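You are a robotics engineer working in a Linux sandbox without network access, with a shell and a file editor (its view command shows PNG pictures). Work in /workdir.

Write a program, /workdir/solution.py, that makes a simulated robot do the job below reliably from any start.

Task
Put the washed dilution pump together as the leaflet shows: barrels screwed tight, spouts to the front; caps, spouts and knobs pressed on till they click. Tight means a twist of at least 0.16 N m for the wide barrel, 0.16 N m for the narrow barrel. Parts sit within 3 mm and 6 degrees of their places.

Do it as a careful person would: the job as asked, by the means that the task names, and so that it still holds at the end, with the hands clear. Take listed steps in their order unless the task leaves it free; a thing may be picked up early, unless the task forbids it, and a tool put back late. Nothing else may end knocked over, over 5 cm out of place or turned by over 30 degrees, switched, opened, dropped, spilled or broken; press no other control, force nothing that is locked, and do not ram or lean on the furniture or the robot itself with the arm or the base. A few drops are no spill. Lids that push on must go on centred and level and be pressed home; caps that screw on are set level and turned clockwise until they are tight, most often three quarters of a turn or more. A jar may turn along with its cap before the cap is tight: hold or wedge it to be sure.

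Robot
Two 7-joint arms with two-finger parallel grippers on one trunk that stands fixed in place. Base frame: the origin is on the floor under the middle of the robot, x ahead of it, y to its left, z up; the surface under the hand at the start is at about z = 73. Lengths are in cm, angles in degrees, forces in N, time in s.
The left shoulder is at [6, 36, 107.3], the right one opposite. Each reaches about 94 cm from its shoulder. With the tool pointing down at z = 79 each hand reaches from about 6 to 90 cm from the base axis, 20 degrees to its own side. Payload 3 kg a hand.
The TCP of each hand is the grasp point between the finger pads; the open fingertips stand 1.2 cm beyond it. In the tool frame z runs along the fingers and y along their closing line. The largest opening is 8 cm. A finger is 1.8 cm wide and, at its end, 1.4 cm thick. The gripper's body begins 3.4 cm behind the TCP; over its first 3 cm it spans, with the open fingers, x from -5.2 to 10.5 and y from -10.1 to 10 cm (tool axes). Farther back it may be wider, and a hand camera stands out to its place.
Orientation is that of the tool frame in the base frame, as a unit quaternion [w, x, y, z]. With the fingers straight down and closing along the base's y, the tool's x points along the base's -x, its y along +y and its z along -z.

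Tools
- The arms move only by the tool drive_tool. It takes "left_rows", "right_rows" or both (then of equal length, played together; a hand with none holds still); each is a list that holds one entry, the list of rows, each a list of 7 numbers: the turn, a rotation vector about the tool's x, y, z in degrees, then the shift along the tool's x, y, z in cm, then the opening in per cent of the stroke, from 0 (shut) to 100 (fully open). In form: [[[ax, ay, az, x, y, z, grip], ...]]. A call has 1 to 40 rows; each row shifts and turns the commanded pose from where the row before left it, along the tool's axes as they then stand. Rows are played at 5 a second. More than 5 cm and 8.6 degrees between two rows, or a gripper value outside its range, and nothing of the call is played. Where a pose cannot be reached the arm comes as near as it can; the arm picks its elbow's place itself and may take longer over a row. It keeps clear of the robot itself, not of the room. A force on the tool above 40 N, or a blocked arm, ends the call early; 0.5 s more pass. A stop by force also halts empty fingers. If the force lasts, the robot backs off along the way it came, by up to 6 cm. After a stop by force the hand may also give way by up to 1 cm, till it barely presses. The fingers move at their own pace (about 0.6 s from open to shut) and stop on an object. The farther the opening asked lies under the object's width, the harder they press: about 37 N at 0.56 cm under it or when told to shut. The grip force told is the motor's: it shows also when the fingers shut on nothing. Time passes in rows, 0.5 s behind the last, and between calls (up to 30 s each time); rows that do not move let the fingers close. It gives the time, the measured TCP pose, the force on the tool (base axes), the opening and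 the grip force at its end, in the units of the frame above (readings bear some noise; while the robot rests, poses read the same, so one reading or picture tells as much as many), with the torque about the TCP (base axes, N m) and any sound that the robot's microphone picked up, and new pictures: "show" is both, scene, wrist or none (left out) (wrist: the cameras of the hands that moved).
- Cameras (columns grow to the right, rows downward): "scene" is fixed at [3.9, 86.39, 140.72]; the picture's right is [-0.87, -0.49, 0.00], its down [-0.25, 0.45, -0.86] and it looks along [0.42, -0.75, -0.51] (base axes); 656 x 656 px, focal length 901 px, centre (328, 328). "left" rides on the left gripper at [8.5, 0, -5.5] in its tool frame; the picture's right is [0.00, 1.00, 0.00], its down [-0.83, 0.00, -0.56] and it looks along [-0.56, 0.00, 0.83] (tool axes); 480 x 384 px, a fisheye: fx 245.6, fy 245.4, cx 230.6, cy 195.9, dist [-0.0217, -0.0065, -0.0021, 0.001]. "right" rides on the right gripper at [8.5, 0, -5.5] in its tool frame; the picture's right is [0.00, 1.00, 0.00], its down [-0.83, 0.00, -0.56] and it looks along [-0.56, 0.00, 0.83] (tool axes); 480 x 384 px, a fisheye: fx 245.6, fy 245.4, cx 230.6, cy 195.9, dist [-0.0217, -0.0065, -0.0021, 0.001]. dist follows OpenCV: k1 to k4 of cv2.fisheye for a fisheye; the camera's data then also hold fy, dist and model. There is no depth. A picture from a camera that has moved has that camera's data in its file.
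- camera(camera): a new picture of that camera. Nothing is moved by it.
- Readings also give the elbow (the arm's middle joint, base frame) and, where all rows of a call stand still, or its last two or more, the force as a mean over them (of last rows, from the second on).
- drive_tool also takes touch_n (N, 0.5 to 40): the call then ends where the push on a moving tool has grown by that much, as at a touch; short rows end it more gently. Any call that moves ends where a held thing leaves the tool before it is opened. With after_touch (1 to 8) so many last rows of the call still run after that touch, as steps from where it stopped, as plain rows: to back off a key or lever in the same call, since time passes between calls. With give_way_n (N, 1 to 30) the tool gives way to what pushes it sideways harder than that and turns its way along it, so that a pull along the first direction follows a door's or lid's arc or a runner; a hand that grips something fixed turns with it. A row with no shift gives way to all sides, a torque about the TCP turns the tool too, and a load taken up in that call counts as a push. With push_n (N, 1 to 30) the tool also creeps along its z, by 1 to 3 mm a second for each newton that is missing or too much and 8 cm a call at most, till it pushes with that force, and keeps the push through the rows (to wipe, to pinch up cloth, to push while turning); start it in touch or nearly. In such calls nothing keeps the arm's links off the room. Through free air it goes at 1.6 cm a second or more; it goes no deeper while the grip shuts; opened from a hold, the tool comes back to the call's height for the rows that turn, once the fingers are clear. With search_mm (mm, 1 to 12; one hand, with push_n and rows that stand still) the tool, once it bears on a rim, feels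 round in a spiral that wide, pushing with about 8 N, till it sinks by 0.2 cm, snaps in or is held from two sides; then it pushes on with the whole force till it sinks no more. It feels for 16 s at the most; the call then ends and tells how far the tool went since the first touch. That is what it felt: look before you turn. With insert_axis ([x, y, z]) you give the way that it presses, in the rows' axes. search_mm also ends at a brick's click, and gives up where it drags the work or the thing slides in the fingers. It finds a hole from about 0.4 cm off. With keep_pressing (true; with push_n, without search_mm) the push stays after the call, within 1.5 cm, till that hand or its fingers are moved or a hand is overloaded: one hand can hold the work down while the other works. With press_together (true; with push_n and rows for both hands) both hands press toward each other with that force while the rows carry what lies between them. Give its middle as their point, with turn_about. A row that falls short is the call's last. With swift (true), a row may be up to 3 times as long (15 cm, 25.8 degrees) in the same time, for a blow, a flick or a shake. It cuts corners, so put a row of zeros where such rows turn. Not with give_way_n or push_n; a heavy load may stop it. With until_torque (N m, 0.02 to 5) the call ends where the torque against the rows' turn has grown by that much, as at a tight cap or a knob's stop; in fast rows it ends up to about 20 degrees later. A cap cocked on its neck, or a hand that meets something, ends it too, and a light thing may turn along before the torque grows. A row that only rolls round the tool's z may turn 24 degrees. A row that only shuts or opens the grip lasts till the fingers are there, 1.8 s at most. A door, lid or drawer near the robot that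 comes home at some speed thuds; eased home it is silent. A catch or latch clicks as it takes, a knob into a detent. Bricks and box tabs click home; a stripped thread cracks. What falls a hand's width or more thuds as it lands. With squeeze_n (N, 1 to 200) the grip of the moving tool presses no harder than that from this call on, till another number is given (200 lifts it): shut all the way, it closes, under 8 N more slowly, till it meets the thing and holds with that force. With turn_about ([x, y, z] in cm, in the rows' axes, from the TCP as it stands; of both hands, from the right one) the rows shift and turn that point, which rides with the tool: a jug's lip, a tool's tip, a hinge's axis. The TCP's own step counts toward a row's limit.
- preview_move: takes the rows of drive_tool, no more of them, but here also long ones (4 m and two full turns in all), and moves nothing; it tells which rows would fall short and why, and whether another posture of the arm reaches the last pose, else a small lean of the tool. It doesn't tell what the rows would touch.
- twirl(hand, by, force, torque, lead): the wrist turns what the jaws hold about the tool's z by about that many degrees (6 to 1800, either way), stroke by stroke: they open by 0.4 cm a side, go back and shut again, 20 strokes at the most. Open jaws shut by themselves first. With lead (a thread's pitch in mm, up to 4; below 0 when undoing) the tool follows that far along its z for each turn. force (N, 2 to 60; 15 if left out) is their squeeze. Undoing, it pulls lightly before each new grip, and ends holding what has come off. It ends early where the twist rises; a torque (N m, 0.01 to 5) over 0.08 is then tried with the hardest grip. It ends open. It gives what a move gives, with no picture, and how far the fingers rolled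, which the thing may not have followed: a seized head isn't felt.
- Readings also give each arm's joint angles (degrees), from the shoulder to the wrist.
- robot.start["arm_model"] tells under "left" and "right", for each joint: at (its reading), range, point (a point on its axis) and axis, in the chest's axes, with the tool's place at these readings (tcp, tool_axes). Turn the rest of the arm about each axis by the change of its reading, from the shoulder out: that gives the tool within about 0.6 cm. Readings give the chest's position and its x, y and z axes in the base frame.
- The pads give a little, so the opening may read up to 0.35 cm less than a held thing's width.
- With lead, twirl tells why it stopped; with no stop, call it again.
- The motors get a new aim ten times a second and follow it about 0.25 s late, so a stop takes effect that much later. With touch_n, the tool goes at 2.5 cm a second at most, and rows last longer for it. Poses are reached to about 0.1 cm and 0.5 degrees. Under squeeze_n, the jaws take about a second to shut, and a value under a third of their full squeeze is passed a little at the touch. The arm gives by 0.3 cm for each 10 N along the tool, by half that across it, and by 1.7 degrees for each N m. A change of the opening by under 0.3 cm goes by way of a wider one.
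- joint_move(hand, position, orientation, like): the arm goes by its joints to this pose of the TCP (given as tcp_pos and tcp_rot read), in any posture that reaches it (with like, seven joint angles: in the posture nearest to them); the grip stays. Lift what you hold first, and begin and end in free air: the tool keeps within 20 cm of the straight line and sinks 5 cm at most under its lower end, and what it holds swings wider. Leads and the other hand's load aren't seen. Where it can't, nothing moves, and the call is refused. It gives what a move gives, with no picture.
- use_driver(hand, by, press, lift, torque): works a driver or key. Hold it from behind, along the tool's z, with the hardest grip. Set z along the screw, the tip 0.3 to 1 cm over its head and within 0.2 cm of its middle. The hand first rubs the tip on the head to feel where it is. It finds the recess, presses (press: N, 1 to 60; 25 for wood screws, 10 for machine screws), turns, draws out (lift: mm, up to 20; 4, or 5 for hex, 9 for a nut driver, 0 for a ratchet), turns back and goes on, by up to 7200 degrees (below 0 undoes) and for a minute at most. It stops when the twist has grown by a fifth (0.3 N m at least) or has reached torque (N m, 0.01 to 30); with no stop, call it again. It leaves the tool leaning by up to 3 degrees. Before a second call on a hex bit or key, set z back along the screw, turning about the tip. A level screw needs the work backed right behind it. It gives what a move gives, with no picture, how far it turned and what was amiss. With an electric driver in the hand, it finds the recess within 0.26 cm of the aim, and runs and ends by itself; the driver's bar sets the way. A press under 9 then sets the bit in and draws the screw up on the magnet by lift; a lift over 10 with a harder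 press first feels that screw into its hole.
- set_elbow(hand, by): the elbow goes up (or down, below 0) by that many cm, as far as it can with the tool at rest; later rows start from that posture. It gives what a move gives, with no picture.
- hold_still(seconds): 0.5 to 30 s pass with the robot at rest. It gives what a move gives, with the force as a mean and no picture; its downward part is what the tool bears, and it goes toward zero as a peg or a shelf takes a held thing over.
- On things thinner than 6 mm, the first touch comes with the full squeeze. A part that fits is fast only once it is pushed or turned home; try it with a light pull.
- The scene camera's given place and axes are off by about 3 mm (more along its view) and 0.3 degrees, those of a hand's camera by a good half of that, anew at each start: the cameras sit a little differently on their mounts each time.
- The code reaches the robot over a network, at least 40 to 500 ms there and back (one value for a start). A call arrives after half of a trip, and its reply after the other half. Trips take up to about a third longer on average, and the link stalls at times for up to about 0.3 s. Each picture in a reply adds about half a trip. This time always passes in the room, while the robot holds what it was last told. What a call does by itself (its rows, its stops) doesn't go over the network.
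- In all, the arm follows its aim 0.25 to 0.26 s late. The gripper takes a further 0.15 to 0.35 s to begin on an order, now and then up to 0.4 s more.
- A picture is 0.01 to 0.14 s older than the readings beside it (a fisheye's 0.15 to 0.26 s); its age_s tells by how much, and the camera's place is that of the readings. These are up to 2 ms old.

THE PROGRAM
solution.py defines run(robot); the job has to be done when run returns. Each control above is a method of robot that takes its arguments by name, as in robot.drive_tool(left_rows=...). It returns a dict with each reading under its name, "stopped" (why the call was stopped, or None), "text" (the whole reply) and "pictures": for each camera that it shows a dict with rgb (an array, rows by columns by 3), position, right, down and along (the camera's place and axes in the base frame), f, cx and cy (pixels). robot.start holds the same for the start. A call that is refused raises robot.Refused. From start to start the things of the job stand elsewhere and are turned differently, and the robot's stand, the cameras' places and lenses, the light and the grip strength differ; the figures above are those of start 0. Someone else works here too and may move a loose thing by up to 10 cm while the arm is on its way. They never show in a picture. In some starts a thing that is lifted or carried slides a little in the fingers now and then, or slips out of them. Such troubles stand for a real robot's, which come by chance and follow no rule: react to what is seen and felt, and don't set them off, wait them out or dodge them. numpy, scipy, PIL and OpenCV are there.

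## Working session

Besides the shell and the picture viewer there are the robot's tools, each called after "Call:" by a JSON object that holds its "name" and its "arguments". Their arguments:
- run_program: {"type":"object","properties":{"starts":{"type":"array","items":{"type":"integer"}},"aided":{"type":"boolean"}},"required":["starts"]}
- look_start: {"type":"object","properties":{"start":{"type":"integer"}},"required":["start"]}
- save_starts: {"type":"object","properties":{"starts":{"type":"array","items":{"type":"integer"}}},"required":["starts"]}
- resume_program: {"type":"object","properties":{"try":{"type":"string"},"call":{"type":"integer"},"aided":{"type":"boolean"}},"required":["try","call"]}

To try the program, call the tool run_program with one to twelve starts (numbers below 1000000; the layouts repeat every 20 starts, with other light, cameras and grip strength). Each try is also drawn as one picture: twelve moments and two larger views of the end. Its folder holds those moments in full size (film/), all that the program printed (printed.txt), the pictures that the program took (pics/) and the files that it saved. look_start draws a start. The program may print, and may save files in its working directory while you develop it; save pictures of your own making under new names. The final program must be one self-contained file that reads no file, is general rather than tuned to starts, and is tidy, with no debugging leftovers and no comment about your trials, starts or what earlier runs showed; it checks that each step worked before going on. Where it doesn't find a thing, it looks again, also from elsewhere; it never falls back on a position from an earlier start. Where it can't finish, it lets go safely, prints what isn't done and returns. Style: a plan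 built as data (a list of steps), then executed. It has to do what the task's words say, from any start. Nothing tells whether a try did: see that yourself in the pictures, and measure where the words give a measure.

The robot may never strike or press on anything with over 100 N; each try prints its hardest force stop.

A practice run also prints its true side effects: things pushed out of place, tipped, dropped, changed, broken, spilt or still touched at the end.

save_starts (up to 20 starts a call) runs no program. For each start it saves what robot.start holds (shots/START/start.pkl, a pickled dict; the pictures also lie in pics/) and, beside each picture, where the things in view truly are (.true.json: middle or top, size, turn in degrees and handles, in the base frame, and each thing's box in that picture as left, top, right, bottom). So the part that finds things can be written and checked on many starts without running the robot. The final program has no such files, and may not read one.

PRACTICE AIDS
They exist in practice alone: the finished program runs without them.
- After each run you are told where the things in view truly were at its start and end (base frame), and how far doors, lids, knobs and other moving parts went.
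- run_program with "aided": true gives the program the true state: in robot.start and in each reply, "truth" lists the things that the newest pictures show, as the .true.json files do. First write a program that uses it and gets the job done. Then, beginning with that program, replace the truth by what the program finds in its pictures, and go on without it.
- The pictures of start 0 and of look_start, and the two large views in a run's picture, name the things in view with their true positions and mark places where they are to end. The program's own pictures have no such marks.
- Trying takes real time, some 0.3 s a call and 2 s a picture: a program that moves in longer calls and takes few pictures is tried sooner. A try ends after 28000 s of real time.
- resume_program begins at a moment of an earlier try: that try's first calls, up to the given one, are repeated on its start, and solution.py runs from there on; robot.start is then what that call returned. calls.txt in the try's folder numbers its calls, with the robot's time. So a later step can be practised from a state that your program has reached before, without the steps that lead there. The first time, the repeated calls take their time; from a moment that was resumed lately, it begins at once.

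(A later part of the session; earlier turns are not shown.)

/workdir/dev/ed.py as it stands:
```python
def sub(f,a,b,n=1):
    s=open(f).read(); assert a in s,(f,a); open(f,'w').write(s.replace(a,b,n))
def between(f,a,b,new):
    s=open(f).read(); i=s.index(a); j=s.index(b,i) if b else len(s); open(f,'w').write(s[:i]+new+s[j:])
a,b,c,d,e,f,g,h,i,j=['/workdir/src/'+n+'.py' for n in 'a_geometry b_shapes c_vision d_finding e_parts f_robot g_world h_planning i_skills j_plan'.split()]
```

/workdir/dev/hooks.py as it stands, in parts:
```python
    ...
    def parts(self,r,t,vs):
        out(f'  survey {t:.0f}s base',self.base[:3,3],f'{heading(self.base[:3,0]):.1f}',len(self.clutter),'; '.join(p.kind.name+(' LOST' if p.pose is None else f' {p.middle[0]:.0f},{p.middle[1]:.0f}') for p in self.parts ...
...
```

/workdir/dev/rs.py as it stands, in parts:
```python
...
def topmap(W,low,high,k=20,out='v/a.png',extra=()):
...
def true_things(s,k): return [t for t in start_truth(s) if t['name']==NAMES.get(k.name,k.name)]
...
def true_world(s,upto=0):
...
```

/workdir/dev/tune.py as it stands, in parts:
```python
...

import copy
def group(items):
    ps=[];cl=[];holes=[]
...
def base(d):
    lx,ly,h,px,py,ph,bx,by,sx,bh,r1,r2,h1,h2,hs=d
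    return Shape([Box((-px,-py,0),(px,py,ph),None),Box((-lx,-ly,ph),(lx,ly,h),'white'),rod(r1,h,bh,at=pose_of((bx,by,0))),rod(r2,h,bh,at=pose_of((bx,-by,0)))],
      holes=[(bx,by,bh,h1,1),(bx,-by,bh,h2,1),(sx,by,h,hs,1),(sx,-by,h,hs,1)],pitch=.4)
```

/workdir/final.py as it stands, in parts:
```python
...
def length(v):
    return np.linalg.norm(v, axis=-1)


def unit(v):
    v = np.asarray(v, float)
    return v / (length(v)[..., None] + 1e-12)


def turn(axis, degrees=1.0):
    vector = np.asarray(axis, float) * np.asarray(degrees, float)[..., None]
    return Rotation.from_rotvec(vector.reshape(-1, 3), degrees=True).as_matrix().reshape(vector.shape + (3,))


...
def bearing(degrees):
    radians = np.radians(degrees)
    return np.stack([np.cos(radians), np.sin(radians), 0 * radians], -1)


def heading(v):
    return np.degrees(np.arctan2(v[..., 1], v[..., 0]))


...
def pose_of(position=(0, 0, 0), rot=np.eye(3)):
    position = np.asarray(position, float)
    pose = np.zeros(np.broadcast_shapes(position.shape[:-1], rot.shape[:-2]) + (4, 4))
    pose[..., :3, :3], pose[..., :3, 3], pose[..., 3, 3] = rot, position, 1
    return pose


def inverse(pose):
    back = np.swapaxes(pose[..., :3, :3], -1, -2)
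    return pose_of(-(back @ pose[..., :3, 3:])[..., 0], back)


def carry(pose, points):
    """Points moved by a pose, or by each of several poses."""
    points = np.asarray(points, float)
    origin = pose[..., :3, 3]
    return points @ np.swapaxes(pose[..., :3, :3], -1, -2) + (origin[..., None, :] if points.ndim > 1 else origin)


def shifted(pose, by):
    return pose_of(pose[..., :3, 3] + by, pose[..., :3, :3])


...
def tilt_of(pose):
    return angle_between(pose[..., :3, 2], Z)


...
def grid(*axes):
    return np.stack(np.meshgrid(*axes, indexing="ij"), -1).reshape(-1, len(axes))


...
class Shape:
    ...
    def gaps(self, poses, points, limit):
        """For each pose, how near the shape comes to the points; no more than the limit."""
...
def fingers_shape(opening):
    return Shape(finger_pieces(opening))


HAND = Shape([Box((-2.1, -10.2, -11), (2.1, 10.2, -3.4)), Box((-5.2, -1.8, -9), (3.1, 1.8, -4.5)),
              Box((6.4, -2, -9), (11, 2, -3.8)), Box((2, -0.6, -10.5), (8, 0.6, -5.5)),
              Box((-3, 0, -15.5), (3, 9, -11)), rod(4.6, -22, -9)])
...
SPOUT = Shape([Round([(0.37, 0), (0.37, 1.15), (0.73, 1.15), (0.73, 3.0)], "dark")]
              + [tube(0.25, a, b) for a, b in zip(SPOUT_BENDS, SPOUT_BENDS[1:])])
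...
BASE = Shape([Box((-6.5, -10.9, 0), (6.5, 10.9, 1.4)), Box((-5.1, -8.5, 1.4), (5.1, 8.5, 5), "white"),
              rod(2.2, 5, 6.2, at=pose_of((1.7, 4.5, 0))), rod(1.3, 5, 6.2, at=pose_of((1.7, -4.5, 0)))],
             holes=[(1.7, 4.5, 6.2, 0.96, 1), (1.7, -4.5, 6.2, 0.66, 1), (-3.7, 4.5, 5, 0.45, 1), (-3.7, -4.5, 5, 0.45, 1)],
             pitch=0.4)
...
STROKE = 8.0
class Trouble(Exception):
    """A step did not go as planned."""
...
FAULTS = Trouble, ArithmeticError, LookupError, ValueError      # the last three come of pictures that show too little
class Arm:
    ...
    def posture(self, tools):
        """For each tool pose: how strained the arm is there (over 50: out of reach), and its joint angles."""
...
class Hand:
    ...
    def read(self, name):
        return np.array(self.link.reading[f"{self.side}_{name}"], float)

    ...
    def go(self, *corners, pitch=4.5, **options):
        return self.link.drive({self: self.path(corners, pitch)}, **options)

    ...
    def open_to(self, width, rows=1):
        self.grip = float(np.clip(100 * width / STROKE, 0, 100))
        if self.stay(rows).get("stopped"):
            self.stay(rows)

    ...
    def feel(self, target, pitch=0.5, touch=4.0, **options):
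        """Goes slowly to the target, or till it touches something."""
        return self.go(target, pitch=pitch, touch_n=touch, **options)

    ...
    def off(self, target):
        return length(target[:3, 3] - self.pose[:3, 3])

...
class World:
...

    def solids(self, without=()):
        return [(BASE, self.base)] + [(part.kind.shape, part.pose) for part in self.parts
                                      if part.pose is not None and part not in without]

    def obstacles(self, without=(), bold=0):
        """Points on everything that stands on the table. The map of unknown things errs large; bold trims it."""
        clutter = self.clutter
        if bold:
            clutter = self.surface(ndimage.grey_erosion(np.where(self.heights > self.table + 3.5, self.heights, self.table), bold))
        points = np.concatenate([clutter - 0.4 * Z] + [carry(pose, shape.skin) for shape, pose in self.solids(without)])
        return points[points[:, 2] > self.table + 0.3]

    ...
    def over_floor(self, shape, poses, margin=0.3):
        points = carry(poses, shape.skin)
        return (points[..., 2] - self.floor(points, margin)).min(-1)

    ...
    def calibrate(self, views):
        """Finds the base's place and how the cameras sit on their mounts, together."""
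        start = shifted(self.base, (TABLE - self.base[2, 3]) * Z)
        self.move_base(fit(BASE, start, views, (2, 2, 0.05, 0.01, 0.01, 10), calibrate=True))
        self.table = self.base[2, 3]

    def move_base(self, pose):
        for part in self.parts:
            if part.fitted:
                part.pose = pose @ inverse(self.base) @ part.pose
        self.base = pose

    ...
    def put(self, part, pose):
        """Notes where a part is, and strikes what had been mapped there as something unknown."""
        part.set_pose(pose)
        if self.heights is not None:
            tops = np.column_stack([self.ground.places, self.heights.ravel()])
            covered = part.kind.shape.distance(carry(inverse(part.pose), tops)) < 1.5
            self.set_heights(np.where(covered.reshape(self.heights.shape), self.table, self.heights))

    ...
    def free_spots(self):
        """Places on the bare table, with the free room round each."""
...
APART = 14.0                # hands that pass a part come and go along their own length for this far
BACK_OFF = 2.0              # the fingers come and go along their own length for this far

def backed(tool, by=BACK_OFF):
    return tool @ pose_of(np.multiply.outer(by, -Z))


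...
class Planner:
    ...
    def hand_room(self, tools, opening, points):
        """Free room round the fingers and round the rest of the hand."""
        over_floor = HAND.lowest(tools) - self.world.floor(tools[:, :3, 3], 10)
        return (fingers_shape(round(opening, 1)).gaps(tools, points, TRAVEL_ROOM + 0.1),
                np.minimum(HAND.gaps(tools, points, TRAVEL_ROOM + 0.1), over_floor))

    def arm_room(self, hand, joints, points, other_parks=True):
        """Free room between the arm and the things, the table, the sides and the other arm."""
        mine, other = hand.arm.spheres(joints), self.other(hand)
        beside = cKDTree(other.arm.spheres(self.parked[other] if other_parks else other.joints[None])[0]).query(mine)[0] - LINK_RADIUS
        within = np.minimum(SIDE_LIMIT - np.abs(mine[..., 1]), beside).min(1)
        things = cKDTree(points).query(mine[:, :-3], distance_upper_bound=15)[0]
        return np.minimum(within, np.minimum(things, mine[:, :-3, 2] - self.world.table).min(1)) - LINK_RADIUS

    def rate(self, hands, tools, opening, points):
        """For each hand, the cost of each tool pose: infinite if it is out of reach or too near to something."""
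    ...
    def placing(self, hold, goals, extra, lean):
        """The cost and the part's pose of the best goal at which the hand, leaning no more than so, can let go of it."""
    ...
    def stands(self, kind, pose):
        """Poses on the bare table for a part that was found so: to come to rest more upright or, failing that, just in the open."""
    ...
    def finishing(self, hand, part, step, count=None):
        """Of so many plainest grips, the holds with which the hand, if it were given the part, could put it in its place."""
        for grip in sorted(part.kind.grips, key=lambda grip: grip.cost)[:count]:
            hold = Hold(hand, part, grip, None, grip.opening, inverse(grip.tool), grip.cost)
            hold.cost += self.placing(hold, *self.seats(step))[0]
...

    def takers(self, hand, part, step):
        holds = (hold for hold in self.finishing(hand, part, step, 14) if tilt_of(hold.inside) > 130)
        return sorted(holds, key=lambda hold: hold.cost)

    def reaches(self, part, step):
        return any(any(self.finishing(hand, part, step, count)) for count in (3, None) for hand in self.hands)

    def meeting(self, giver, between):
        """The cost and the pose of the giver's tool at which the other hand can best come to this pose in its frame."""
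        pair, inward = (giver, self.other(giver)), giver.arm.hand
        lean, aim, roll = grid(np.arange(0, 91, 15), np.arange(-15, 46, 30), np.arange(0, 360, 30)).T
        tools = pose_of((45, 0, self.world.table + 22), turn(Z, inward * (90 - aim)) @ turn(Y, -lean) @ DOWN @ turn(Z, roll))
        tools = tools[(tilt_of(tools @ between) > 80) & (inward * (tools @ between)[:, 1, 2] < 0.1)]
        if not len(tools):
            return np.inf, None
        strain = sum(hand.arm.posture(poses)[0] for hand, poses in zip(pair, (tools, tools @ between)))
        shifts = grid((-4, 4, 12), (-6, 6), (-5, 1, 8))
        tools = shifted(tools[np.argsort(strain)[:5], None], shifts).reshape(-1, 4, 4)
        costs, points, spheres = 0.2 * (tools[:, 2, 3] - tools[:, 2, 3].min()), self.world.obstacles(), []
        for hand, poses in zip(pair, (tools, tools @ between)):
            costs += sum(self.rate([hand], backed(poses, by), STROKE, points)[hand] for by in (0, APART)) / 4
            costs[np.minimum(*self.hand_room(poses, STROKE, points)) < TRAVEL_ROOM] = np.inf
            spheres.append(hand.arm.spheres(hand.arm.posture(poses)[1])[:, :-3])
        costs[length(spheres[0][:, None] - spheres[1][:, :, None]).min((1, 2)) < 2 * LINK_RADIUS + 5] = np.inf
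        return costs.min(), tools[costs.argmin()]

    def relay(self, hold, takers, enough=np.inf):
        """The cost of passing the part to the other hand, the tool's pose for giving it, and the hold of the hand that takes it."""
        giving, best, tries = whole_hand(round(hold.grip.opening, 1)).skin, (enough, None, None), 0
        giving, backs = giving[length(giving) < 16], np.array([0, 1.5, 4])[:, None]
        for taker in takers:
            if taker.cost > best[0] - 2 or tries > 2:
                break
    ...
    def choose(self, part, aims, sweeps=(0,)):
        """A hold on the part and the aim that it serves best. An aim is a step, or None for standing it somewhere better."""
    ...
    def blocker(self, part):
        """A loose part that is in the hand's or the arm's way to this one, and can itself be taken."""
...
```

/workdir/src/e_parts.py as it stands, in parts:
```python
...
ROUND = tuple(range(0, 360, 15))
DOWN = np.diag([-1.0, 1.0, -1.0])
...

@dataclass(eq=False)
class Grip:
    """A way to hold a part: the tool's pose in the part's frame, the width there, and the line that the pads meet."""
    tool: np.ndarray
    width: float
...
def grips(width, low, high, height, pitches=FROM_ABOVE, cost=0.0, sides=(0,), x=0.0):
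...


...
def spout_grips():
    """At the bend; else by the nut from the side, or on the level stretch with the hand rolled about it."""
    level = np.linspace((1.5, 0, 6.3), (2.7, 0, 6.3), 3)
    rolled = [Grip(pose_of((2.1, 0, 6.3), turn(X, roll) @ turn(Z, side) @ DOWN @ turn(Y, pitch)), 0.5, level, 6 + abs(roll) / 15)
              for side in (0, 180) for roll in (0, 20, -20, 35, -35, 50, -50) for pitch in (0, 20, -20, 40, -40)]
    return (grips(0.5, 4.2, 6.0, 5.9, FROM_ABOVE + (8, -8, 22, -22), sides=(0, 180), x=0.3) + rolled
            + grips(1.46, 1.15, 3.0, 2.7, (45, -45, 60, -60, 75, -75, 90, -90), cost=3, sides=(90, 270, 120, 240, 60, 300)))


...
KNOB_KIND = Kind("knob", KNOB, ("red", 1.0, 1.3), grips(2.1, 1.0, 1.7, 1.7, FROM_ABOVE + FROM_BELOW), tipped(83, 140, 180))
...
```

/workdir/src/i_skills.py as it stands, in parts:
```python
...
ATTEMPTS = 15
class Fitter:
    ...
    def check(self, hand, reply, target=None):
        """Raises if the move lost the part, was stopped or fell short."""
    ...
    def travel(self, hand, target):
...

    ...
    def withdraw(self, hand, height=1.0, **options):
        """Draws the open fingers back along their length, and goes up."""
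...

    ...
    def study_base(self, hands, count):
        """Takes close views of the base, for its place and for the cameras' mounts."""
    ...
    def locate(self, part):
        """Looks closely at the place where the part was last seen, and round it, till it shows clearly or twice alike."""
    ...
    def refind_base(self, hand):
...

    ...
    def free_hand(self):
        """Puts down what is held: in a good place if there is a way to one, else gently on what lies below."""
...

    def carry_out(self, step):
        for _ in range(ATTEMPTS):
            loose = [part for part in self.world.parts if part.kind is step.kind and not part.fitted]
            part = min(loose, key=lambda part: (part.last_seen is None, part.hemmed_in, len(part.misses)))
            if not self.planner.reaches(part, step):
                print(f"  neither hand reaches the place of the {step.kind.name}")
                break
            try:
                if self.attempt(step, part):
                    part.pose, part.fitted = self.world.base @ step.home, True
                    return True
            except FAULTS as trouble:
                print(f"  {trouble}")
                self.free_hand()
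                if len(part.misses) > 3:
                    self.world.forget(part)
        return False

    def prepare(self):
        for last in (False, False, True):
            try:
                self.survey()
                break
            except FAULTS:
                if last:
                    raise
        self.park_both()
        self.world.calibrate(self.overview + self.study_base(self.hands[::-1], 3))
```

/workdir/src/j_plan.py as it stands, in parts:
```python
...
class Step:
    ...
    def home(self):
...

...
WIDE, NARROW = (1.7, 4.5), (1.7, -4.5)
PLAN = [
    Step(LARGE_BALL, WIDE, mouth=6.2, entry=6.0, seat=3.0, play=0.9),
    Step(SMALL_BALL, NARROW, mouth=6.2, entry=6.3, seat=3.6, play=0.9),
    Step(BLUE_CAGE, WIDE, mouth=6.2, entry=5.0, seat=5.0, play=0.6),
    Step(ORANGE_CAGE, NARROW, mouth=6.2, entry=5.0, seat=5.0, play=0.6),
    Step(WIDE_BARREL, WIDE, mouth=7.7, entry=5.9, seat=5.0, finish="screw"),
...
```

View /workdir/v/a.png

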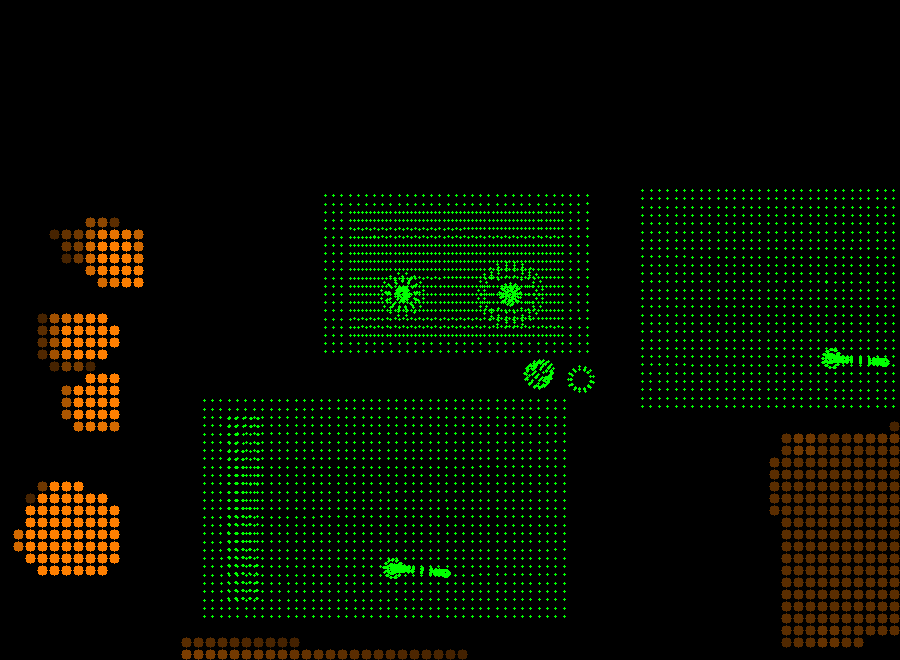

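```bash
cd /workdir; cat > /tmp/d.py <<'E'
from dev.rs import *
F,W,P=true_world(18,10)
B=W.base.copy(); print(W.leaflet[:3,3],heading(W.leaflet[:3,0]))
fam=[]
for x,roll,side,pitch in grid((0.3,1.0,1.6,2.2),np.arange(-60,61,10),(0,180),np.arange(-60,61,6)):
    if x<1.5 and roll: continue
    fam.append((f'lev x{x} r{roll:.0f} s{side:.0f} p{pitch:.0f}',pose_of((x,0,6.3 if x>.5 else 5.9),turn(X,roll)@turn(Z,side)@DOWN@turn(Y,pitch))@pose_of(-.5*Z)))
for h,side,pitch in grid((2.7,4.6),np.arange(0,360,15),np.arange(-90,91,10)):
    fam.append((f'ver h{h} s{side:.0f} p{pitch:.0f}',pose_of((0,0,h),turn(Z,side)@DOWN@turn(Y,pitch))@pose_of(-.5*Z)))
names=[f[0] for f in fam]; L=np.array([f[1] for f in fam])
ok=(fingers_shape(1.8).gaps(L,SPOUT.skin,1)>0.1)&(HAND.gaps(L,SPOUT.skin,1)>.25); L=L[ok]; names=np.array(names)[ok]
def best(k):
    pts=W.obstacles([W.parts[k],*W.parts[13:]]); T=W.base@PLAN[k].home@L
    f,b=P.hand_room(T,1.8,pts); i=np.flatnonzero((f>.15)&(b>.0)); out=[]
    for hand in P.hands:
        s,j=hand.arm.posture(T[i]); a=P.arm_room(hand,j,pts)
        out+=[(min(b[n]*2,a[m]),f'{hand.side[0]} {names[n]} b{b[n]:.1f} a{a[m]:.1f} s{s[m]:.0f}') for m,n in enumerate(i) if s[m]<50]
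    return [o[1] for o in sorted(out)[::-1][:2]]
for yaw,dx,dy in ((0,0,0),(0,0,4.5),(0,0,10),(0,-3.3,0),(0,-3.3,3.3),(-5,-2.6,3.8),(25,0,4),(15,-1.3,4.3),(-25,0,4)):
    W.move_base(pose_of(B[:3,3]+(dx,dy,0),turn(Z,yaw)@B[:3,:3]))
    a=best(10); p=W.parts[10]; old=p.pose; p.pose=W.base@PLAN[10].home; b=best(11); p.pose=old
    print(yaw,dx,dy,'\n   ',a,'\n   ',b,flush=True)
E
time dev/py /tmp/d.py
```

```text
[50.39 13.64 73.05] 175.89881460135362
0 0 0 
    [] 
    ['l lev x1.6 r-40 s180 p6 b0.6 a2.4 s2', 'l lev x2.2 r-50 s180 p12 b0.5 a2.0 s2']
0 0 4.5 
    ['l lev x1.6 r-40 s180 p6 b0.1 a-1.0 s5', 'l lev x1.6 r-30 s180 p6 b0.1 a-1.4 s48'] 
    ['l lev x2.2 r-30 s180 p6 b0.7 a2.3 s2', 'l lev x2.2 r-20 s180 p6 b0.6 a2.2 s3']
0 0 10 
    ['l lev x1.6 r-40 s180 p6 b0.1 a2.8 s2', 'l lev x1.6 r-20 s180 p6 b0.1 a2.9 s2'] 
    ['l lev x2.2 r-20 s180 p6 b0.6 a1.5 s1', 'l lev x2.2 r0 s180 p6 b0.6 a2.5 s3']
0 -3.3 0 
    ['l lev x1.6 r-40 s180 p0 b0.7 a2.4 s2', 'l lev x1.6 r-30 s180 p0 b0.6 a1.2 s4'] 
    ['l lev x2.2 r-40 s180 p0 b1.7 a3.4 s1', 'l lev x2.2 r-30 s180 p0 b1.5 a5.5 s1']
0 -3.3 3.3 
    ['l lev x2.2 r-40 s180 p0 b1.0 a2.5 s2', 'l lev x2.2 r-30 s180 p0 b0.9 a2.1 s3'] 
    ['l lev x2.2 r-30 s180 p0 b1.5 a3.9 s0', 'l lev x2.2 r-20 s180 p0 b1.4 a6.0 s0']
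-5 -2.6 3.8 
    ['l lev x1.6 r0 s180 p6 b0.7 a3.4 s2', 'l lev x2.2 r-10 s180 p6 b0.4 a3.6 s2'] 
    ['l lev x1.6 r-20 s180 p0 b1.1 a2.8 s3', 'l lev x1.6 r-10 s180 p0 b1.1 a2.4 s4']
25 0 4 
    ['l lev x2.2 r-40 s180 p0 b1.0 a3.5 s1', 'l lev x1.6 r-40 s180 p0 b0.7 a3.6 s0'] 
    ['l lev x2.2 r-20 s180 p-6 b2.1 a4.5 s0', 'l lev x1.6 r-20 s180 p-6 b1.8 a5.1 s0']
15 -1.3 4.3 
    ['l lev x2.2 r-40 s180 p0 b1.0 a3.7 s1', 'l lev x1.6 r-40 s180 p0 b0.7 a3.9 s0'] 
    ['l lev x2.2 r-20 s180 p-6 b2.1 a3.9 s1', 'l lev x1.6 r-20 s180 p-6 b1.8 a4.5 s0']
-25 0 4 
    ['r lev x1.6 r60 s180 p6 b0.5 a6.3 s6', 'r lev x2.2 r60 s180 p12 b0.3 a4.9 s8'] 
    []
real	0m26.842s
user	0m26.491s
sys	0m0.312s
```

```bash
cd /workdir; sed -i 's/grid((0.3,1.0,1.6,2.2),np.arange(-60,61,10),(0,180),np.arange(-60,61,6))/grid((1.6,2.2,2.8,3.4,4.0),np.arange(-70,71,10),(0,180),np.arange(-30,61,3))/; s/^for yaw,dx,dy in .*/for yaw,dx,dy in ((0,0,0),(0,0,4.5),(0,-3.3,3.3)):/; s/\[::-1\]\[:2\]/[::-1][:6]/' /tmp/d.py; time dev/py /tmp/d.py; grep -n -i -B1 -A3 "push_n" runs/030_start304/calls.txt | cut -c1-220 | sed -n 1,5p; grep -c . runs/030_start304/calls.txt; grep -i "push_n" runs/030_start304/calls.txt | cut -c1-200 | tail -20
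```

```text
[50.39 13.64 73.05] 175.89881460135362
0 0 0 
    [] 
    ['l lev x4.0 r-30 s180 p15 b1.3 a3.2 s1', 'l lev x4.0 r-20 s180 p15 b1.2 a2.8 s2', 'l lev x3.4 r-40 s180 p12 b1.2 a2.1 s2', 'l lev x4.0 r-30 s180 p18 b1.0 a4.9 s0', 'l lev x3.4 r-30 s180 p12 b1.0 a2.6 s2', 'l lev x2.8 r-50 s180 p12 b1.0 a2.0 s2']
0 0 4.5 
    ['l lev x4.0 r-30 s180 p18 b0.1 a2.7 s1', 'l lev x4.0 r-20 s180 p18 b0.0 a1.8 s2', 'l lev x2.2 r-40 s180 p9 b0.0 a1.0 s3', 'l lev x4.0 r-30 s180 p15 b0.4 a-1.0 s5', 'l lev x1.6 r-40 s180 p6 b0.1 a-1.0 s5', 'l lev x1.6 r-30 s180 p6 b0.1 a-1.4 s48'] 
    ['l lev x4.0 r-30 s180 p15 b1.3 a3.2 s1', 'l lev x4.0 r-20 s180 p15 b1.2 a4.9 s0', 'l lev x4.0 r0 s180 p15 b1.2 a2.9 s2', 'l lev x4.0 r-10 s180 p15 b1.2 a4.4 s1', 'l lev x4.0 r-30 s180 p12 b1.5 a2.2 s2', 'l lev x4.0 r-20 s180 p12 b1.5 a2.2 s3']
0 -3.3 3.3 
    ['l lev x4.0 r-30 s180 p6 b1.3 a2.5 s2', 'l lev x2.2 r-40 s180 p0 b1.0 a2.5 s2', 'l lev x4.0 r-30 s180 p9 b1.0 a3.9 s0', 'l lev x2.8 r-40 s180 p3 b0.9 a3.7 s1', 'l lev x4.0 r-20 s180 p9 b0.9 a4.4 s1', 'l lev x2.2 r-30 s180 p0 b0.9 a2.1 s3'] 
    ['l lev x4.0 r-20 s180 p6 b2.1 a6.0 s0', 'l lev x4.0 r-30 s180 p6 b2.1 a4.1 s0', 'l lev x4.0 r0 s180 p6 b2.0 a4.4 s1', 'l lev x4.0 r-10 s180 p6 b2.0 a6.1 s0', 'l lev x4.0 r-20 s180 p3 b2.4 a4.0 s2', 'l lev x3.4 r-30 s180 p3 b2.0 a3.8 s0']
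350
real	0m19.081s
user	0m18.903s
sys	0m0.162s
```

```bash
cd /workdir; sed -n '/^class Hand/,$p' src/f_robot.py; head -20 src/a_geometry.py; cut -c1-170 runs/025_start18/log.txt | tail -40; cat dev/mk.sh
```

```text
class Hand:
    def __init__(self, link, side, arm):
        self.link, self.side, self.arm = link, side, arm
        self.grip = 100.0

    def read(self, name):
        return np.array(self.link.reading[f"{self.side}_{name}"], float)

    @property
    def pose(self):
        return pose_of(self.read("tcp_pos"), Rotation.from_quat(np.roll(self.read("tcp_rot"), -1)).as_matrix())

    @property
    def opening(self):
        return float(self.read("opening"))

    @property
    def joints(self):
        return self.read("joint angles")

    def rows(self, path, count=0):
        poses = np.concatenate([self.pose[None], path, np.repeat(path[-1:], max(0, count - len(path)), 0)])
        steps = inverse(poses[:-1]) @ poses[1:]
        return np.column_stack([turn_vector(steps[:, :3, :3]), steps[:, :3, 3], np.full(len(steps), self.grip)])

    def line(self, start, end, pitch=4.5, degrees=8.2, eased=True):
        """Tool poses from start to end, turning the way that the wrist's range allows."""
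        ends = np.stack([start, end])
        yaws = self.arm.yaw(ends)
        angle = length(turn_vector(start[:3, :3].T @ end[:3, :3]))
        if angle < 15:
            yaws[1] = yaws[0] + wrap(yaws[1] - yaws[0])
        least = max(1, int(length(end[:3, 3] - start[:3, 3]) / pitch), int(angle / degrees))
        for count in itertools.count(least):
            share = np.linspace(0, 1, count + 1)
            if eased:
                share = share - 0.7 * np.sin(2 * np.pi * share) / (2 * np.pi) * min(1.0, 8 / count)
            poses = self.arm.tool_at(*[np.multiply.outer(1 - share, a) + np.multiply.outer(share, b)
                                       for a, b in (ends[:, :3, 3], ends[:, :3, 2], yaws)])
            steps = inverse(poses[:-1]) @ poses[1:]
            if length(steps[:, :3, 3]).max() <= pitch and length(turn_vector(steps[:, :3, :3])).max() <= degrees:
                return poses[1:]

    def path(self, corners, pitch=4.5):
        """Poses along straight lines through the corners, with a short rest at each."""
        lines = [self.line(a, b, pitch, eased=pitch > 1) for a, b in zip([self.pose, *corners], corners)]
        return np.concatenate([np.concatenate([line, line[-1:]]) for line in lines])[:-1]

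    def go(self, *corners, pitch=4.5, **options):
        return self.link.drive({self: self.path(corners, pitch)}, **options)

    def shift(self, by, **options):
        return self.go(shifted(self.pose, by), **options)

    def stay(self, rows=1, **options):
        return self.link.drive({self: self.pose[None]}, rest=rows - 1, **options)

    def open_to(self, width, rows=1):
        self.grip = float(np.clip(100 * width / STROKE, 0, 100))
        if self.stay(rows).get("stopped"):
            self.stay(rows)

    def ease_to(self, width):
        """Closes the fingers slowly, so that what they push along doesn't roll off."""
        grips = np.linspace(self.grip, 100 * width / STROKE, 1 + int((self.grip - 100 * width / STROKE) / 4.2))[1:]
        self.link.call("drive_tool", **{f"{self.side}_rows": [[[0] * 6 + [grip] for grip in grips.tolist()]]})

    def swing_to(self, target, joints):
        x, y, z, w = Rotation.from_matrix(target[:3, :3]).as_quat().tolist()
        return self.link.call("joint_move", hand=self.side, position=target[:3, 3].tolist(), orientation=[w, x, y, z],
                              like=joints.tolist())

    def feel(self, target, pitch=0.5, touch=4.0, **options):
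        """Goes slowly to the target, or till it touches something."""
        return self.go(target, pitch=pitch, touch_n=touch, **options)

    def push_down(self, force, rows=6, **options):
        return self.stay(rows, push_n=force, insert_axis=(-self.pose[2, :3]).tolist(), **options)

    def off(self, target):
        return length(target[:3, 3] - self.pose[:3, 3])

    def settle(self, target, within=0.12, tries=2):
        """Trims the tool's place, by its readings, till it is at the target."""
        for _ in range(tries):
            if self.off(target) < within or self.feel(target, 0.25).get("stopped"):
                break
import functools
import itertools
import re
from dataclasses import dataclass, field, replace

import cv2
import numpy as np
from scipy import ndimage
from scipy.spatial import ConvexHull, cKDTree
from scipy.spatial.transform import Rotation


# ----------------------------------------------------------------------------- poses (4 x 4, cm, degrees)

X, Y, Z = np.eye(3)


def length(v):
    return np.linalg.norm(v, axis=-1)

[7 t24]   calibrate [82.17 11.97 72.96] -180.00 [ 0.2   0.22 -0.18 -0.17  0.06  0.04] [-0.09  0.08 -0.16 -0.07 -0.16 -0.06]
[7 t24]   survey 34s base [82.17 11.97 72.96] -180.0 8349 large ball 68,-6; small ball 58,-6; blue cage 85,-5; orange cage 63,-1; wide barrel 75,-11; narrow barrel 59,25;
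[22 t104]   calibrate [82.19 12.   72.95] -179.99 [ 0.07  0.09 -0.2  -0.31  0.21 -0.  ] [-0.17 -0.01 -0.16 -0.16 -0.1  -0.07]
[34 t134]   base -0.02->-0.02 False [0. 0. 0.] [(13, 'left'), (14, 'left'), (15, 'left')]
[40 t148]   calibrate [82.2  12.35 72.98] 179.46 [ 0.12  0.18 -0.25 -0.13  0.13  0.01]
[40 t148] Traceback (most recent call last):
  File "hooks", line 78, in dev_run
  File "hooks", line 185, in sliding
  File "/workdir/src/i_skills.py", line 313, in slide_base
    hand, tool = self.planner.boss_hold(goal)
                 ~~~~~~~~~~~~~~~~~~~~~~^^^^^^
  File "/workdir/src/h_planning.py", line 268, in boss_hold
    raise Trouble("the base can't be gripped")
Trouble: the base can't be gripped

[41 t148] cpu 40 MB 276
#!/bin/bash
# development version of solution.py; $1 = extra arguments of dev_run
cat > /workdir/solution.py <<EOT
import os; os.environ['OMP_NUM_THREADS']=os.environ['OPENBLAS_NUM_THREADS']='1'
def run(robot):
    G={'__name__':'__main__'}
    exec(open('/workdir/dev/lib.py').read(),G); exec(compile(open('/workdir/dev/hooks.py').read(),'hooks','exec'),G)
    G['cv2'].setNumThreads(1); G['dev_run'](robot,$1)
EOT
rm -f /workdir/STOP
```

```bash
cd /workdir; tail -12 runs/025_start18/calls.txt | cut -c1-200; tail -14 runs/025_start18/spy.txt | cut -c1-260; sed -n 1,100p dev/hooks.py; sed -n 178,190p dev/hooks.py
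```

```text
30 123.8 s drive_tool
31 127.8 s joint_move
32 128.9 s drive_tool
33 132.6 s joint_move
34 133.6 s drive_tool
35 136.9 s joint_move
36 138.0 s drive_tool
37 141.6 s joint_move
38 142.6 s drive_tool
39 146.6 s joint_move
40 147.6 s drive_tool
41 148.5 s camera
40 t147.6 [186] drive_tool {'left_rows': 1, 'show': 'wrist'} l [81.83, 12.34, 90.35] F[-0.5, 0.6, 0.7] T[0.01, 0.0, 0.03] o5.69 g0.1 
##   calibrate [82.2  12.35 72.98] 179.46 [ 0.12  0.18 -0.25 -0.13  0.13  0.01]
## Traceback (most recent call last):
  File "hooks", line 78, in dev_run
  File "hooks", line 185, in sliding
  File "/workdir/src/i_skills.py", line 313, in slide_base
    hand, tool = self.planner.boss_hold(goal)
                 ~~~~~~~~~~~~~~~~~~~~~~^^^^^^
  File "/workdir/src/h_planning.py", line 268, in boss_hold
    raise Trouble("the base can't be gripped")
Trouble: the base can't be gripped

41 t147.6 [188] camera {'camera': 'scene'}  taken
## cpu 40 MB 276
# development hooks: logging against the truth
NAMES={'large ball':'large valve ball','small ball':'small valve ball','blue cage':'blue valve cage','orange cage':'orange valve cage','blue cap':'blue barrel cap','orange cap':'orange barrel cap','knob':'red knob'}
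import traceback, resource, builtins
def dev_run(robot, stop=None, go=None):
    spy=Spy(robot); say=spy.say; log=open('log.txt','w',buffering=1); records=[]
    def out(*a,**k):
        if k: return builtins.print(*a,**k)
        s=' '.join(str(x) for x in a); builtins.print(f"[{spy.n} t{spy.last['clock']:.0f}]",s,file=log); say(s)
    globals()['print']=out
    def err(kind,pose):
        r=spy.shots[-1]; mid=carry(pose,kind.shape.middle)
        c=[t for t in r.get('truth') or [] if t['name']==NAMES.get(kind.name,kind.name)]
        if not c: return f'at {mid} tilt {tilt_of(pose):.0f}'
        t=min(c,key=lambda t:length(t['centre']-mid)); return f"at {mid} err {mid-t['centre']} tilt {tilt_of(pose):.0f}/{t['tilt']}"
    def idx(views): return [v.shot for v in views]
    def wrap_(cls,name,after):
        f=getattr(cls,name)
        def g(self,*a,**k):
            t=time.process_time(); r=f(self,*a,**k); after(self,r,time.process_time()-t,*a,**k); return r
        setattr(cls,name,g)
    def views(self,r,t,reply):
        for v in r: v.shot=(len(spy.shots)-1,[h for h in self.cameras if self.cameras[h] is v.camera][0])
    wrap_(Link,'views',views)
    def rec(self,r,t,part,vs,span,guess=None):
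        records.append(('recognise',part.kind.name,idx(vs),span,part.last_seen,part.pose))
        out('  recognise',part.kind.name,span,f'{t:.1f}s',idx(vs),(err(part.kind,part.pose),round(float(r),2)) if r else 'NO')
    wrap_(World,'recognise',rec)
    def parts(self,r,t,vs):
        out(f'  survey {t:.0f}s base',self.base[:3,3],f'{heading(self.base[:3,0]):.1f}',len(self.clutter),'; '.join(p.kind.name+(' LOST' if p.pose is None else f' {p.middle[0]:.0f},{p.middle[1]:.0f}') for p in self.parts if not p.fitted))
    wrap_(World,'survey',parts)
    wrap_(World,'calibrate',lambda self,r,t,vs: out('  calibrate',self.base[:3,3],f'{heading(self.base[:3,0]):.2f}',*[c.mount for c in {id(v.camera):v.camera for v in vs}.values()]))
    fb=World.follow_base
    def follow(self,vs):
        b=self.base; m=match(BASE,b,vs); r=fb(self,vs); records.append(('base',idx(vs),b,self.base))
        if self.base is not b or not r or m<.35: out(f'  base {m:.2f}->{match(BASE,self.base,vs):.2f}',r,self.base[:3,3]-b[:3,3],idx(vs))
        return r
    World.follow_base=follow
    def seated(self,r,t,step,v):
        records.append(('seated',PLAN.index(step),idx([v]),self.base)); P=self.base@step.home
        out('  seated',r,idx([v]),f'{step.kind.proof(P,[v]):.2f}',err(step.kind,P))
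    wrap_(World,'seated',seated)
    me=Fitter.has_slid
    def measure(self,v):
        b=self.hold.inside; r=me(self,v); h=self.hold; k=h.part.kind; records.append(('measure',k.name,idx([v]),b,h.inside))
        out('  SLID' if r else '  in hand 0.0',idx([v]),carry(h.inside,k.shape.middle)-carry(b,k.shape.middle),np.round(turn_vector(h.inside[:3,:3]@b[:3,:3].T),1),f'{match(k.shape,v.tool@h.inside,[v]):.2f}',err(k,v.tool@h.inside)); return r
    Fitter.has_slid=measure
    wrap_(Fitter,'pass_on',lambda self,r,t,step: out('  PASSED to',self.hold.hand.side,f'pitch {180-tilt_of(self.hold.inside):.0f} opening {self.hold.hand.opening}'))
    wrap_(Planner,'choose',lambda self,r,t,part,aims,**k: (t>4 or r[1] is not aims[0]) and out(f'  choose {t:.0f}s','none' if r[0] is None else 'stand' if r[1] is None else 'relay' if r[1].relayed else 'halt' if r[1].toll else 'direct'))
    wrap_(Fitter,'leave',lambda self,r,t: out('  left it'))
    ta=Fitter.take
    def take(self,h,vs):
        out('  take',h.hand.side,f'cost {h.cost:.1f} tilt {180-tilt_of(h.tool):.0f} yaw {h.hand.arm.yaw(h.tool):.0f} pitch {180-tilt_of(h.inside):.0f} w {h.grip.width}',h.tool[:3,3]); return ta(self,h,vs)
    Fitter.take=take
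    wrap_(Fitter,'sink',lambda self,r,t,step,tool: out('  sink',r,self.hold.hand.pose[:3,3]-tool[:3,3],f'tilt {180-tilt_of(tool):.0f}','click' if self.link.clicked else ''))
    wrap_(Planner,'holds',lambda self,r,t,*a,**k: t>3 and out(f'  holds {t:.1f}s',len(r)))
    wrap_(Planner,'pairing',lambda self,r,t,*a: (t>3 or r[0]>12) and out(f'  pairing {t:.1f}s {r[0]:.1f}',r[1] is not None))
    wrap_(Planner,'crossing',lambda self,r,t,*a: t>2 and out(f'  crossing {t:.1f}s'))
    F=[]; init=Fitter.__init__
    def init_(self,*a): init(self,*a); F.append(self)
    Fitter.__init__=init_
    def state():
        f=F[0]; w=f.world
        return dict(leaflet=w.leaflet,base=w.base,table=w.table,mats=[m[1] for m in w.mats],clutter=w.clutter,heights=w.heights,parts=[(p.pose,p.last_seen,p.fitted,p.dropped) for p in w.parts],mounts={h:c.mount for h,c in f.link.cameras.items()},call=spy.n,grips=[h.grip for h in f.hands],shot=len(spy.shots))
    states=[]; co=Fitter.carry_out
    def carry_out(self,step):
        states.append(state()); pickle.dump((states,records),open('states.pkl','wb'))
        if os.path.exists('/workdir/STOP') or stop is not None and PLAN.index(step)>=stop: raise Trouble('stopped for development')
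        return co(self,step)
    Fitter.carry_out=carry_out
    at=Fitter.attempt
    def attempt(self,step,part):
        if os.path.exists('/workdir/STOP') or os.path.exists('STOP'): raise SystemError('stopped')
        spy.save()
        try: return at(self,step,part)
        except Trouble: raise
        except Exception: out('BUG',traceback.format_exc().replace('\n',' | ')[-900:]); raise
    Fitter.attempt=attempt
    try: (go or run)(spy)
    except Exception: out(traceback.format_exc())
    if F and F[0].world.base is not None: states.append(state())
    pickle.dump((states,records),open('states.pkl','wb'))
    spy.camera(camera='scene'); spy.save(); out('cpu',round(time.process_time()),'MB',resource.getrusage(0).ru_maxrss//1000)

def survey_only(spy):
    def stop(self,views): raise Trouble('pictures only')
    World.find_base=stop
    try: Fitter(spy,PLAN).survey()
    except Trouble: pass

def inject(spy, chance, seed=0):
    """makes first takes slip"""
    rng=np.random.default_rng(seed+int(abs(spy.start['left_tcp_pos'][0]*1000+spy.start['right_tcp_pos'][1]*77))); done=set(); cross=Fitter.cross; rise=Fitter.rise; due={}
    def drop(self,hand,path=None):
        hand.grip=100*self.hold.grip.opening/STROKE
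        if path is None or len(path)==0: hand.stay(1)
        else: self.link.drive({hand:path},rest=0)
        print(f'  INJECTED {self.hold.part.kind.name} at',hand.pose[:3,3]); hand.open_to(0); self.check(hand,{})
    def rise_(self,hand,height):
        rise(self,hand,height); h=self.hold
        if h and id(h.part) not in done:
        if F.carry_out(step): print(step.kind.name,'IN PLACE')
        else: print(step.kind.name,'FAILED'); failed.append(k)
        for p in W.parts: p.misses=[]
    F.park_both()
```

```bash
cd /workdir; cat > /tmp/e.py <<'E'
exec(open('dev/ed.py').read())
sub(a,'import functools','import copy\nimport functools')
sub(e,'''    level = np.linspace((1.5, 0, 6.3), (2.7, 0, 6.3), 3)
    rolled = [Grip(pose_of((2.1, 0, 6.3), turn(X, roll) @ turn(Z, side) @ DOWN @ turn(Y, pitch)), 0.5, level, 6 + abs(roll) / 15)
              for side in (0, 180) for roll in (0, 20, -20, 35, -35, 50, -50) for pitch in (0, 20, -20, 40, -40)]
''','''    level = np.linspace((1.3, 0, 6.3), (2.5, 0, 6.3), 3)
    rolled = [Grip(pose_of((1.9, 0, 6.3), turn(X, roll) @ turn(Z, side) @ DOWN @ turn(Y, pitch)) @ pose_of(-0.4 * Z),
                   0.5, level, 6 + abs(roll) / 15)
              for side in (0, 180) for roll in range(-45, 46, 15) for pitch in (0, 5, 20, -20, 40, -40)]
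''')
sub(e,'''

@dataclass(eq=False)
class Part:''','''BOSS = grips(2.6, 5.0, 6.2, 6.45)[0]        # the base is slid by its narrow boss


@dataclass(eq=False)
class Part:''')
sub(g,'''    def solids(self''','''    def foreseen(self, base, step):
        """The world, but for its loose parts, as it will be when the step is due and the base stands there."""
        world = copy.copy(self)
        world.base, world.parts = base, [Part(done.kind, base @ done.home) for done in self.plan[:self.plan.index(step)]]
        return world

    def solids(self''')
sub(h,'''BACK_OFF = 2.0 ''','''LEEWAY = 4.4                # how far the base may be slid
BACK_OFF = 2.0 ''')
between(h,'    def takers(','    def meeting(','''    def takers(self, hand, part, step):
        holds = list(self.finishing(hand, part, step, 14)) or self.finishing(hand, part, step)
        return sorted((hold for hold in holds if tilt_of(hold.inside) > 130), key=lambda hold: hold.cost)

    def ways_in(self, base, step):
        """How many holds will serve the step if the base stands there; where the plainest ones do, only they are counted."""
        planner = Planner(self.world.foreseen(base, step), self.hands)
        counts = (sum(1 for hand in self.hands for _ in planner.finishing(hand, Part(step.kind), step, count)) for count in (3, None))
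        return next(filter(None, counts), 0)

    def berth(self):
        """Where the base should stand: where it is or, if a part's place is out of reach there, a little way off."""
        world = self.world
        cramped = [step for step in world.plan if not self.ways_in(world.base, step)]
        goals = shifted(world.base, LEEWAY * bearing(np.arange(0, 360, 6)))
        goals = goals[(world.over_floor(BASE, goals, 0.6) > -0.3) & (BASE.gaps(goals, world.clutter, 2) > 1)]
        nearer = [goal for goal in goals if cramped and goal[0, 3] < world.base[0, 3]]
        return max([world.base, *nearer], key=lambda goal: sorted(self.ways_in(goal, step) for step in cramped))

    def boss_hold(self, goal):
        """A hand and its tool's pose on the boss, from which a finger's pad pushes the base to the goal."""
        base = self.world.base
        local = pose_of((*NARROW, 0), turn(Z, ROUND)) @ BOSS.tool
        askew = 15 * np.abs((base @ local)[:, :3, 0] @ unit(goal[:3, 3] - base[:3, 3]))
        costs = self.rate(self.hands, base @ local, BOSS.opening, self.world.obstacles())
        costs = {hand: cost + askew + hand.arm.posture(goal @ local)[0] for hand, cost in costs.items()}
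        hand = min(self.hands, key=lambda hand: costs[hand].min())
        if costs[hand].min() > 50:
            raise Trouble("the base can't be gripped")
        return hand, base @ local[costs[hand].argmin()]

''')
sub(i,'''            if not self.planner.reaches(part, step):
                print(f"  neither hand reaches the place of the {step.kind.name}")
                break
''','')
sub(i,'''    def carry_out(self, step):
''','''    def carry_out(self, step):
        if not self.planner.ways_in(self.world.base, step):
            print(f"  neither hand reaches the place of the {step.kind.name}")
            return False
''')
sub(i,'''    def prepare(self):''','''    # ---- before the first step

    def slide_base(self, goal):
        """Moves a part out of the base's way or, with none there, slides the base to the goal."""
        world = self.world
        for part in world.parts:
            if part.pose is not None and BASE.gaps(goal[None], carry(part.pose, part.kind.shape.skin), 3)[0] < 2:
                views = self.locate(part)
                return self.put_aside(part, self.planner.choose(part, [None])[0], views)
        hand, tool = self.planner.boss_hold(goal)
        target, hand.grip = goal @ inverse(world.base) @ tool, 100 * BOSS.opening / STROKE
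        self.travel(hand, backed(tool, 4))
        self.check(hand, hand.feel(tool), tool)
        hand.open_to(0)
        for _ in range(2):
            hand.go(target, pitch=0.2)
        hand.open_to(BOSS.opening + 1, rows=2)
        self.withdraw(hand, 5)
        world.move_base(goal)
        self.refind_base(hand)
        world.calibrate(self.study_base([hand], 3))

    def bring_within_reach(self):
        goal = self.planner.berth()
        for _ in range(ATTEMPTS // 2):
            try:
                if length(self.world.base[:2, 3] - goal[:2, 3]) > 0.4:
                    self.slide_base(goal)
            except FAULTS as trouble:
                print(f"  {trouble}")
                self.free_hand()

    def prepare(self):''')
s=open(i).read().rstrip('\n')+'\n        self.bring_within_reach()\n'; open(i,'w').write(s)
E
python3 /tmp/e.py; cat > /tmp/d.py <<'E'
from dev.rs import *
F,W,P=true_world(18,0)
t=time.time(); print([P.ways_in(W.base,s) for s in PLAN],time.time()-t)
G=P.berth(); print(G[:3,3]-W.base[:3,3],time.time()-t,[P.ways_in(G,s) for s in PLAN])
h,T=P.boss_hold(G); print(h.side,T)
for p in W.parts:
    if BASE.gaps(G[None], carry(p.pose, p.kind.shape.skin), 3)[0] < 2:
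        H,_=P.choose(p,[None]); print(p.kind.name,p.middle,tilt_of(p.pose),H and (H.hand.side,H.cost))
        if H:
            c,g=P.placing(H,*P.stands(p.kind,p.pose)); print(c,g[:3,3],tilt_of(g)); W.put(p,g)
W.move_base(G)
for step,p in zip(PLAN,W.parts):
    t=time.time(); H,aim=P.choose(p,[*step.ways,None])
    print(p.kind.name,p.middle,H and (H.hand.side,round(H.cost,1)),aim and ('relay' if aim.relayed else 'halt' if aim.toll else 'direct'),round(time.time()-t))
    if H is None: print(P.blocker(p))
    p.pose,p.fitted=W.base@step.home,True
E
dev/py /tmp/d.py
```

```text
[3, 3, 3, 3, 3, 3, 3, 3, 2, 2, 0, 0, 3, 3, 3] 4.979716539382935
[-2.94  3.27  0.  ] 43.9525625705719 [5, 3, 5, 3, 5, 3, 5, 3, 4, 2, 2, 8, 3, 5, 3]
left [[-0.71 -0.71  0.   80.47]
 [-0.71  0.71  0.   16.47]
 [-0.    0.   -1.   79.41]
 [ 0.    0.    0.    1.  ]]
knob [73.9  5.  74.2] 148.99999999961858 None
knob [73.4  1.6 73.9] 179.9998379381087 None
large ball [67.5 -5.9 73.9] ('left', np.float64(0.5)) direct 0
small ball [58.4 -6.3 73.6] ('left', np.float64(3.6)) direct 0
blue cage [85.19 -4.68 75.19] ('right', np.float64(5.0)) direct 0
orange cage [62.66 -1.4  74.28] ('left', np.float64(0.1)) direct 1
wide barrel [ 74.88 -10.83  77.98] ('left', np.float64(2.8)) direct 0
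narrow barrel [59.36 24.94 78.04] ('left', np.float64(0.1)) direct 0
wide plunger [ 86.  -35.7  78. ] ('right', np.float64(8.1)) direct 0
narrow plunger [67.12 23.76 78.75] ('left', np.float64(0.0)) direct 0
blue cap [ 74.28 -29.11  74.43] ('right', np.float64(7.0)) direct 1
orange cap [55.84  0.99 73.57] ('left', np.float64(4.7)) direct 0
spout [ 74.98 -21.27  77.23] ('right', np.float64(0.1)) None 8
spout [57.43 15.29 77.04] ('left', np.float64(6.9)) direct 3
handle bar [62.62 29.73 75.17] ('left', np.float64(8.0)) direct 1
knob [73.9  5.  74.2] None None 3
None
knob [73.4  1.6 73.9] ('right', np.float64(8.3)) None 2
```

```bash
cd /workdir; cat > /tmp/d.py <<'E'
from dev.rs import *
F,W,P=true_world(18,0)
print([ (t['centre'],t['tilt']) for t in true_things(18,KNOB_KIND)])
for p in W.parts[13:]:
    for b in (0,1): H=why(P,p,b)
    goals=P.stands(p.kind,p.pose); print(len(goals[0]),np.unique((goals[0][:,:2,3]/3).round()*3,axis=0).tolist())
places,room=W.free_spots()
topmap(W,(20,-62),(108,62),8,'v/a.png')
E
dev/py /tmp/d.py
```

```text
[([73.4, 1.6, 73.9], 180), ([73.9, 5.0, 74.2], 149)]
poses, fingers ok, body ok, left, right: [6 0 0 0 0] holds []
poses, fingers ok, body ok, left, right: [243   0   0   0   0] holds []
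2160 [[42.0, -15.0], [42.0, -12.0], [45.0, -15.0], [45.0, -12.0], [60.0, -9.0], [63.0, -12.0], [63.0, -9.0], [66.0, -3.0], [66.0, -0.0], [69.0, -3.0], [69.0, -0.0]]
poses, fingers ok, body ok, left, right: [116   0   0   0   0] holds []
poses, fingers ok, body ok, left, right: [520   0   0   0   0] holds []
2160 [[42.0, -15.0], [42.0, -12.0], [45.0, -15.0], [45.0, -12.0], [60.0, -9.0], [63.0, -12.0], [63.0, -9.0], [66.0, -3.0], [66.0, -0.0], [69.0, -3.0], [69.0, -0.0]]
```

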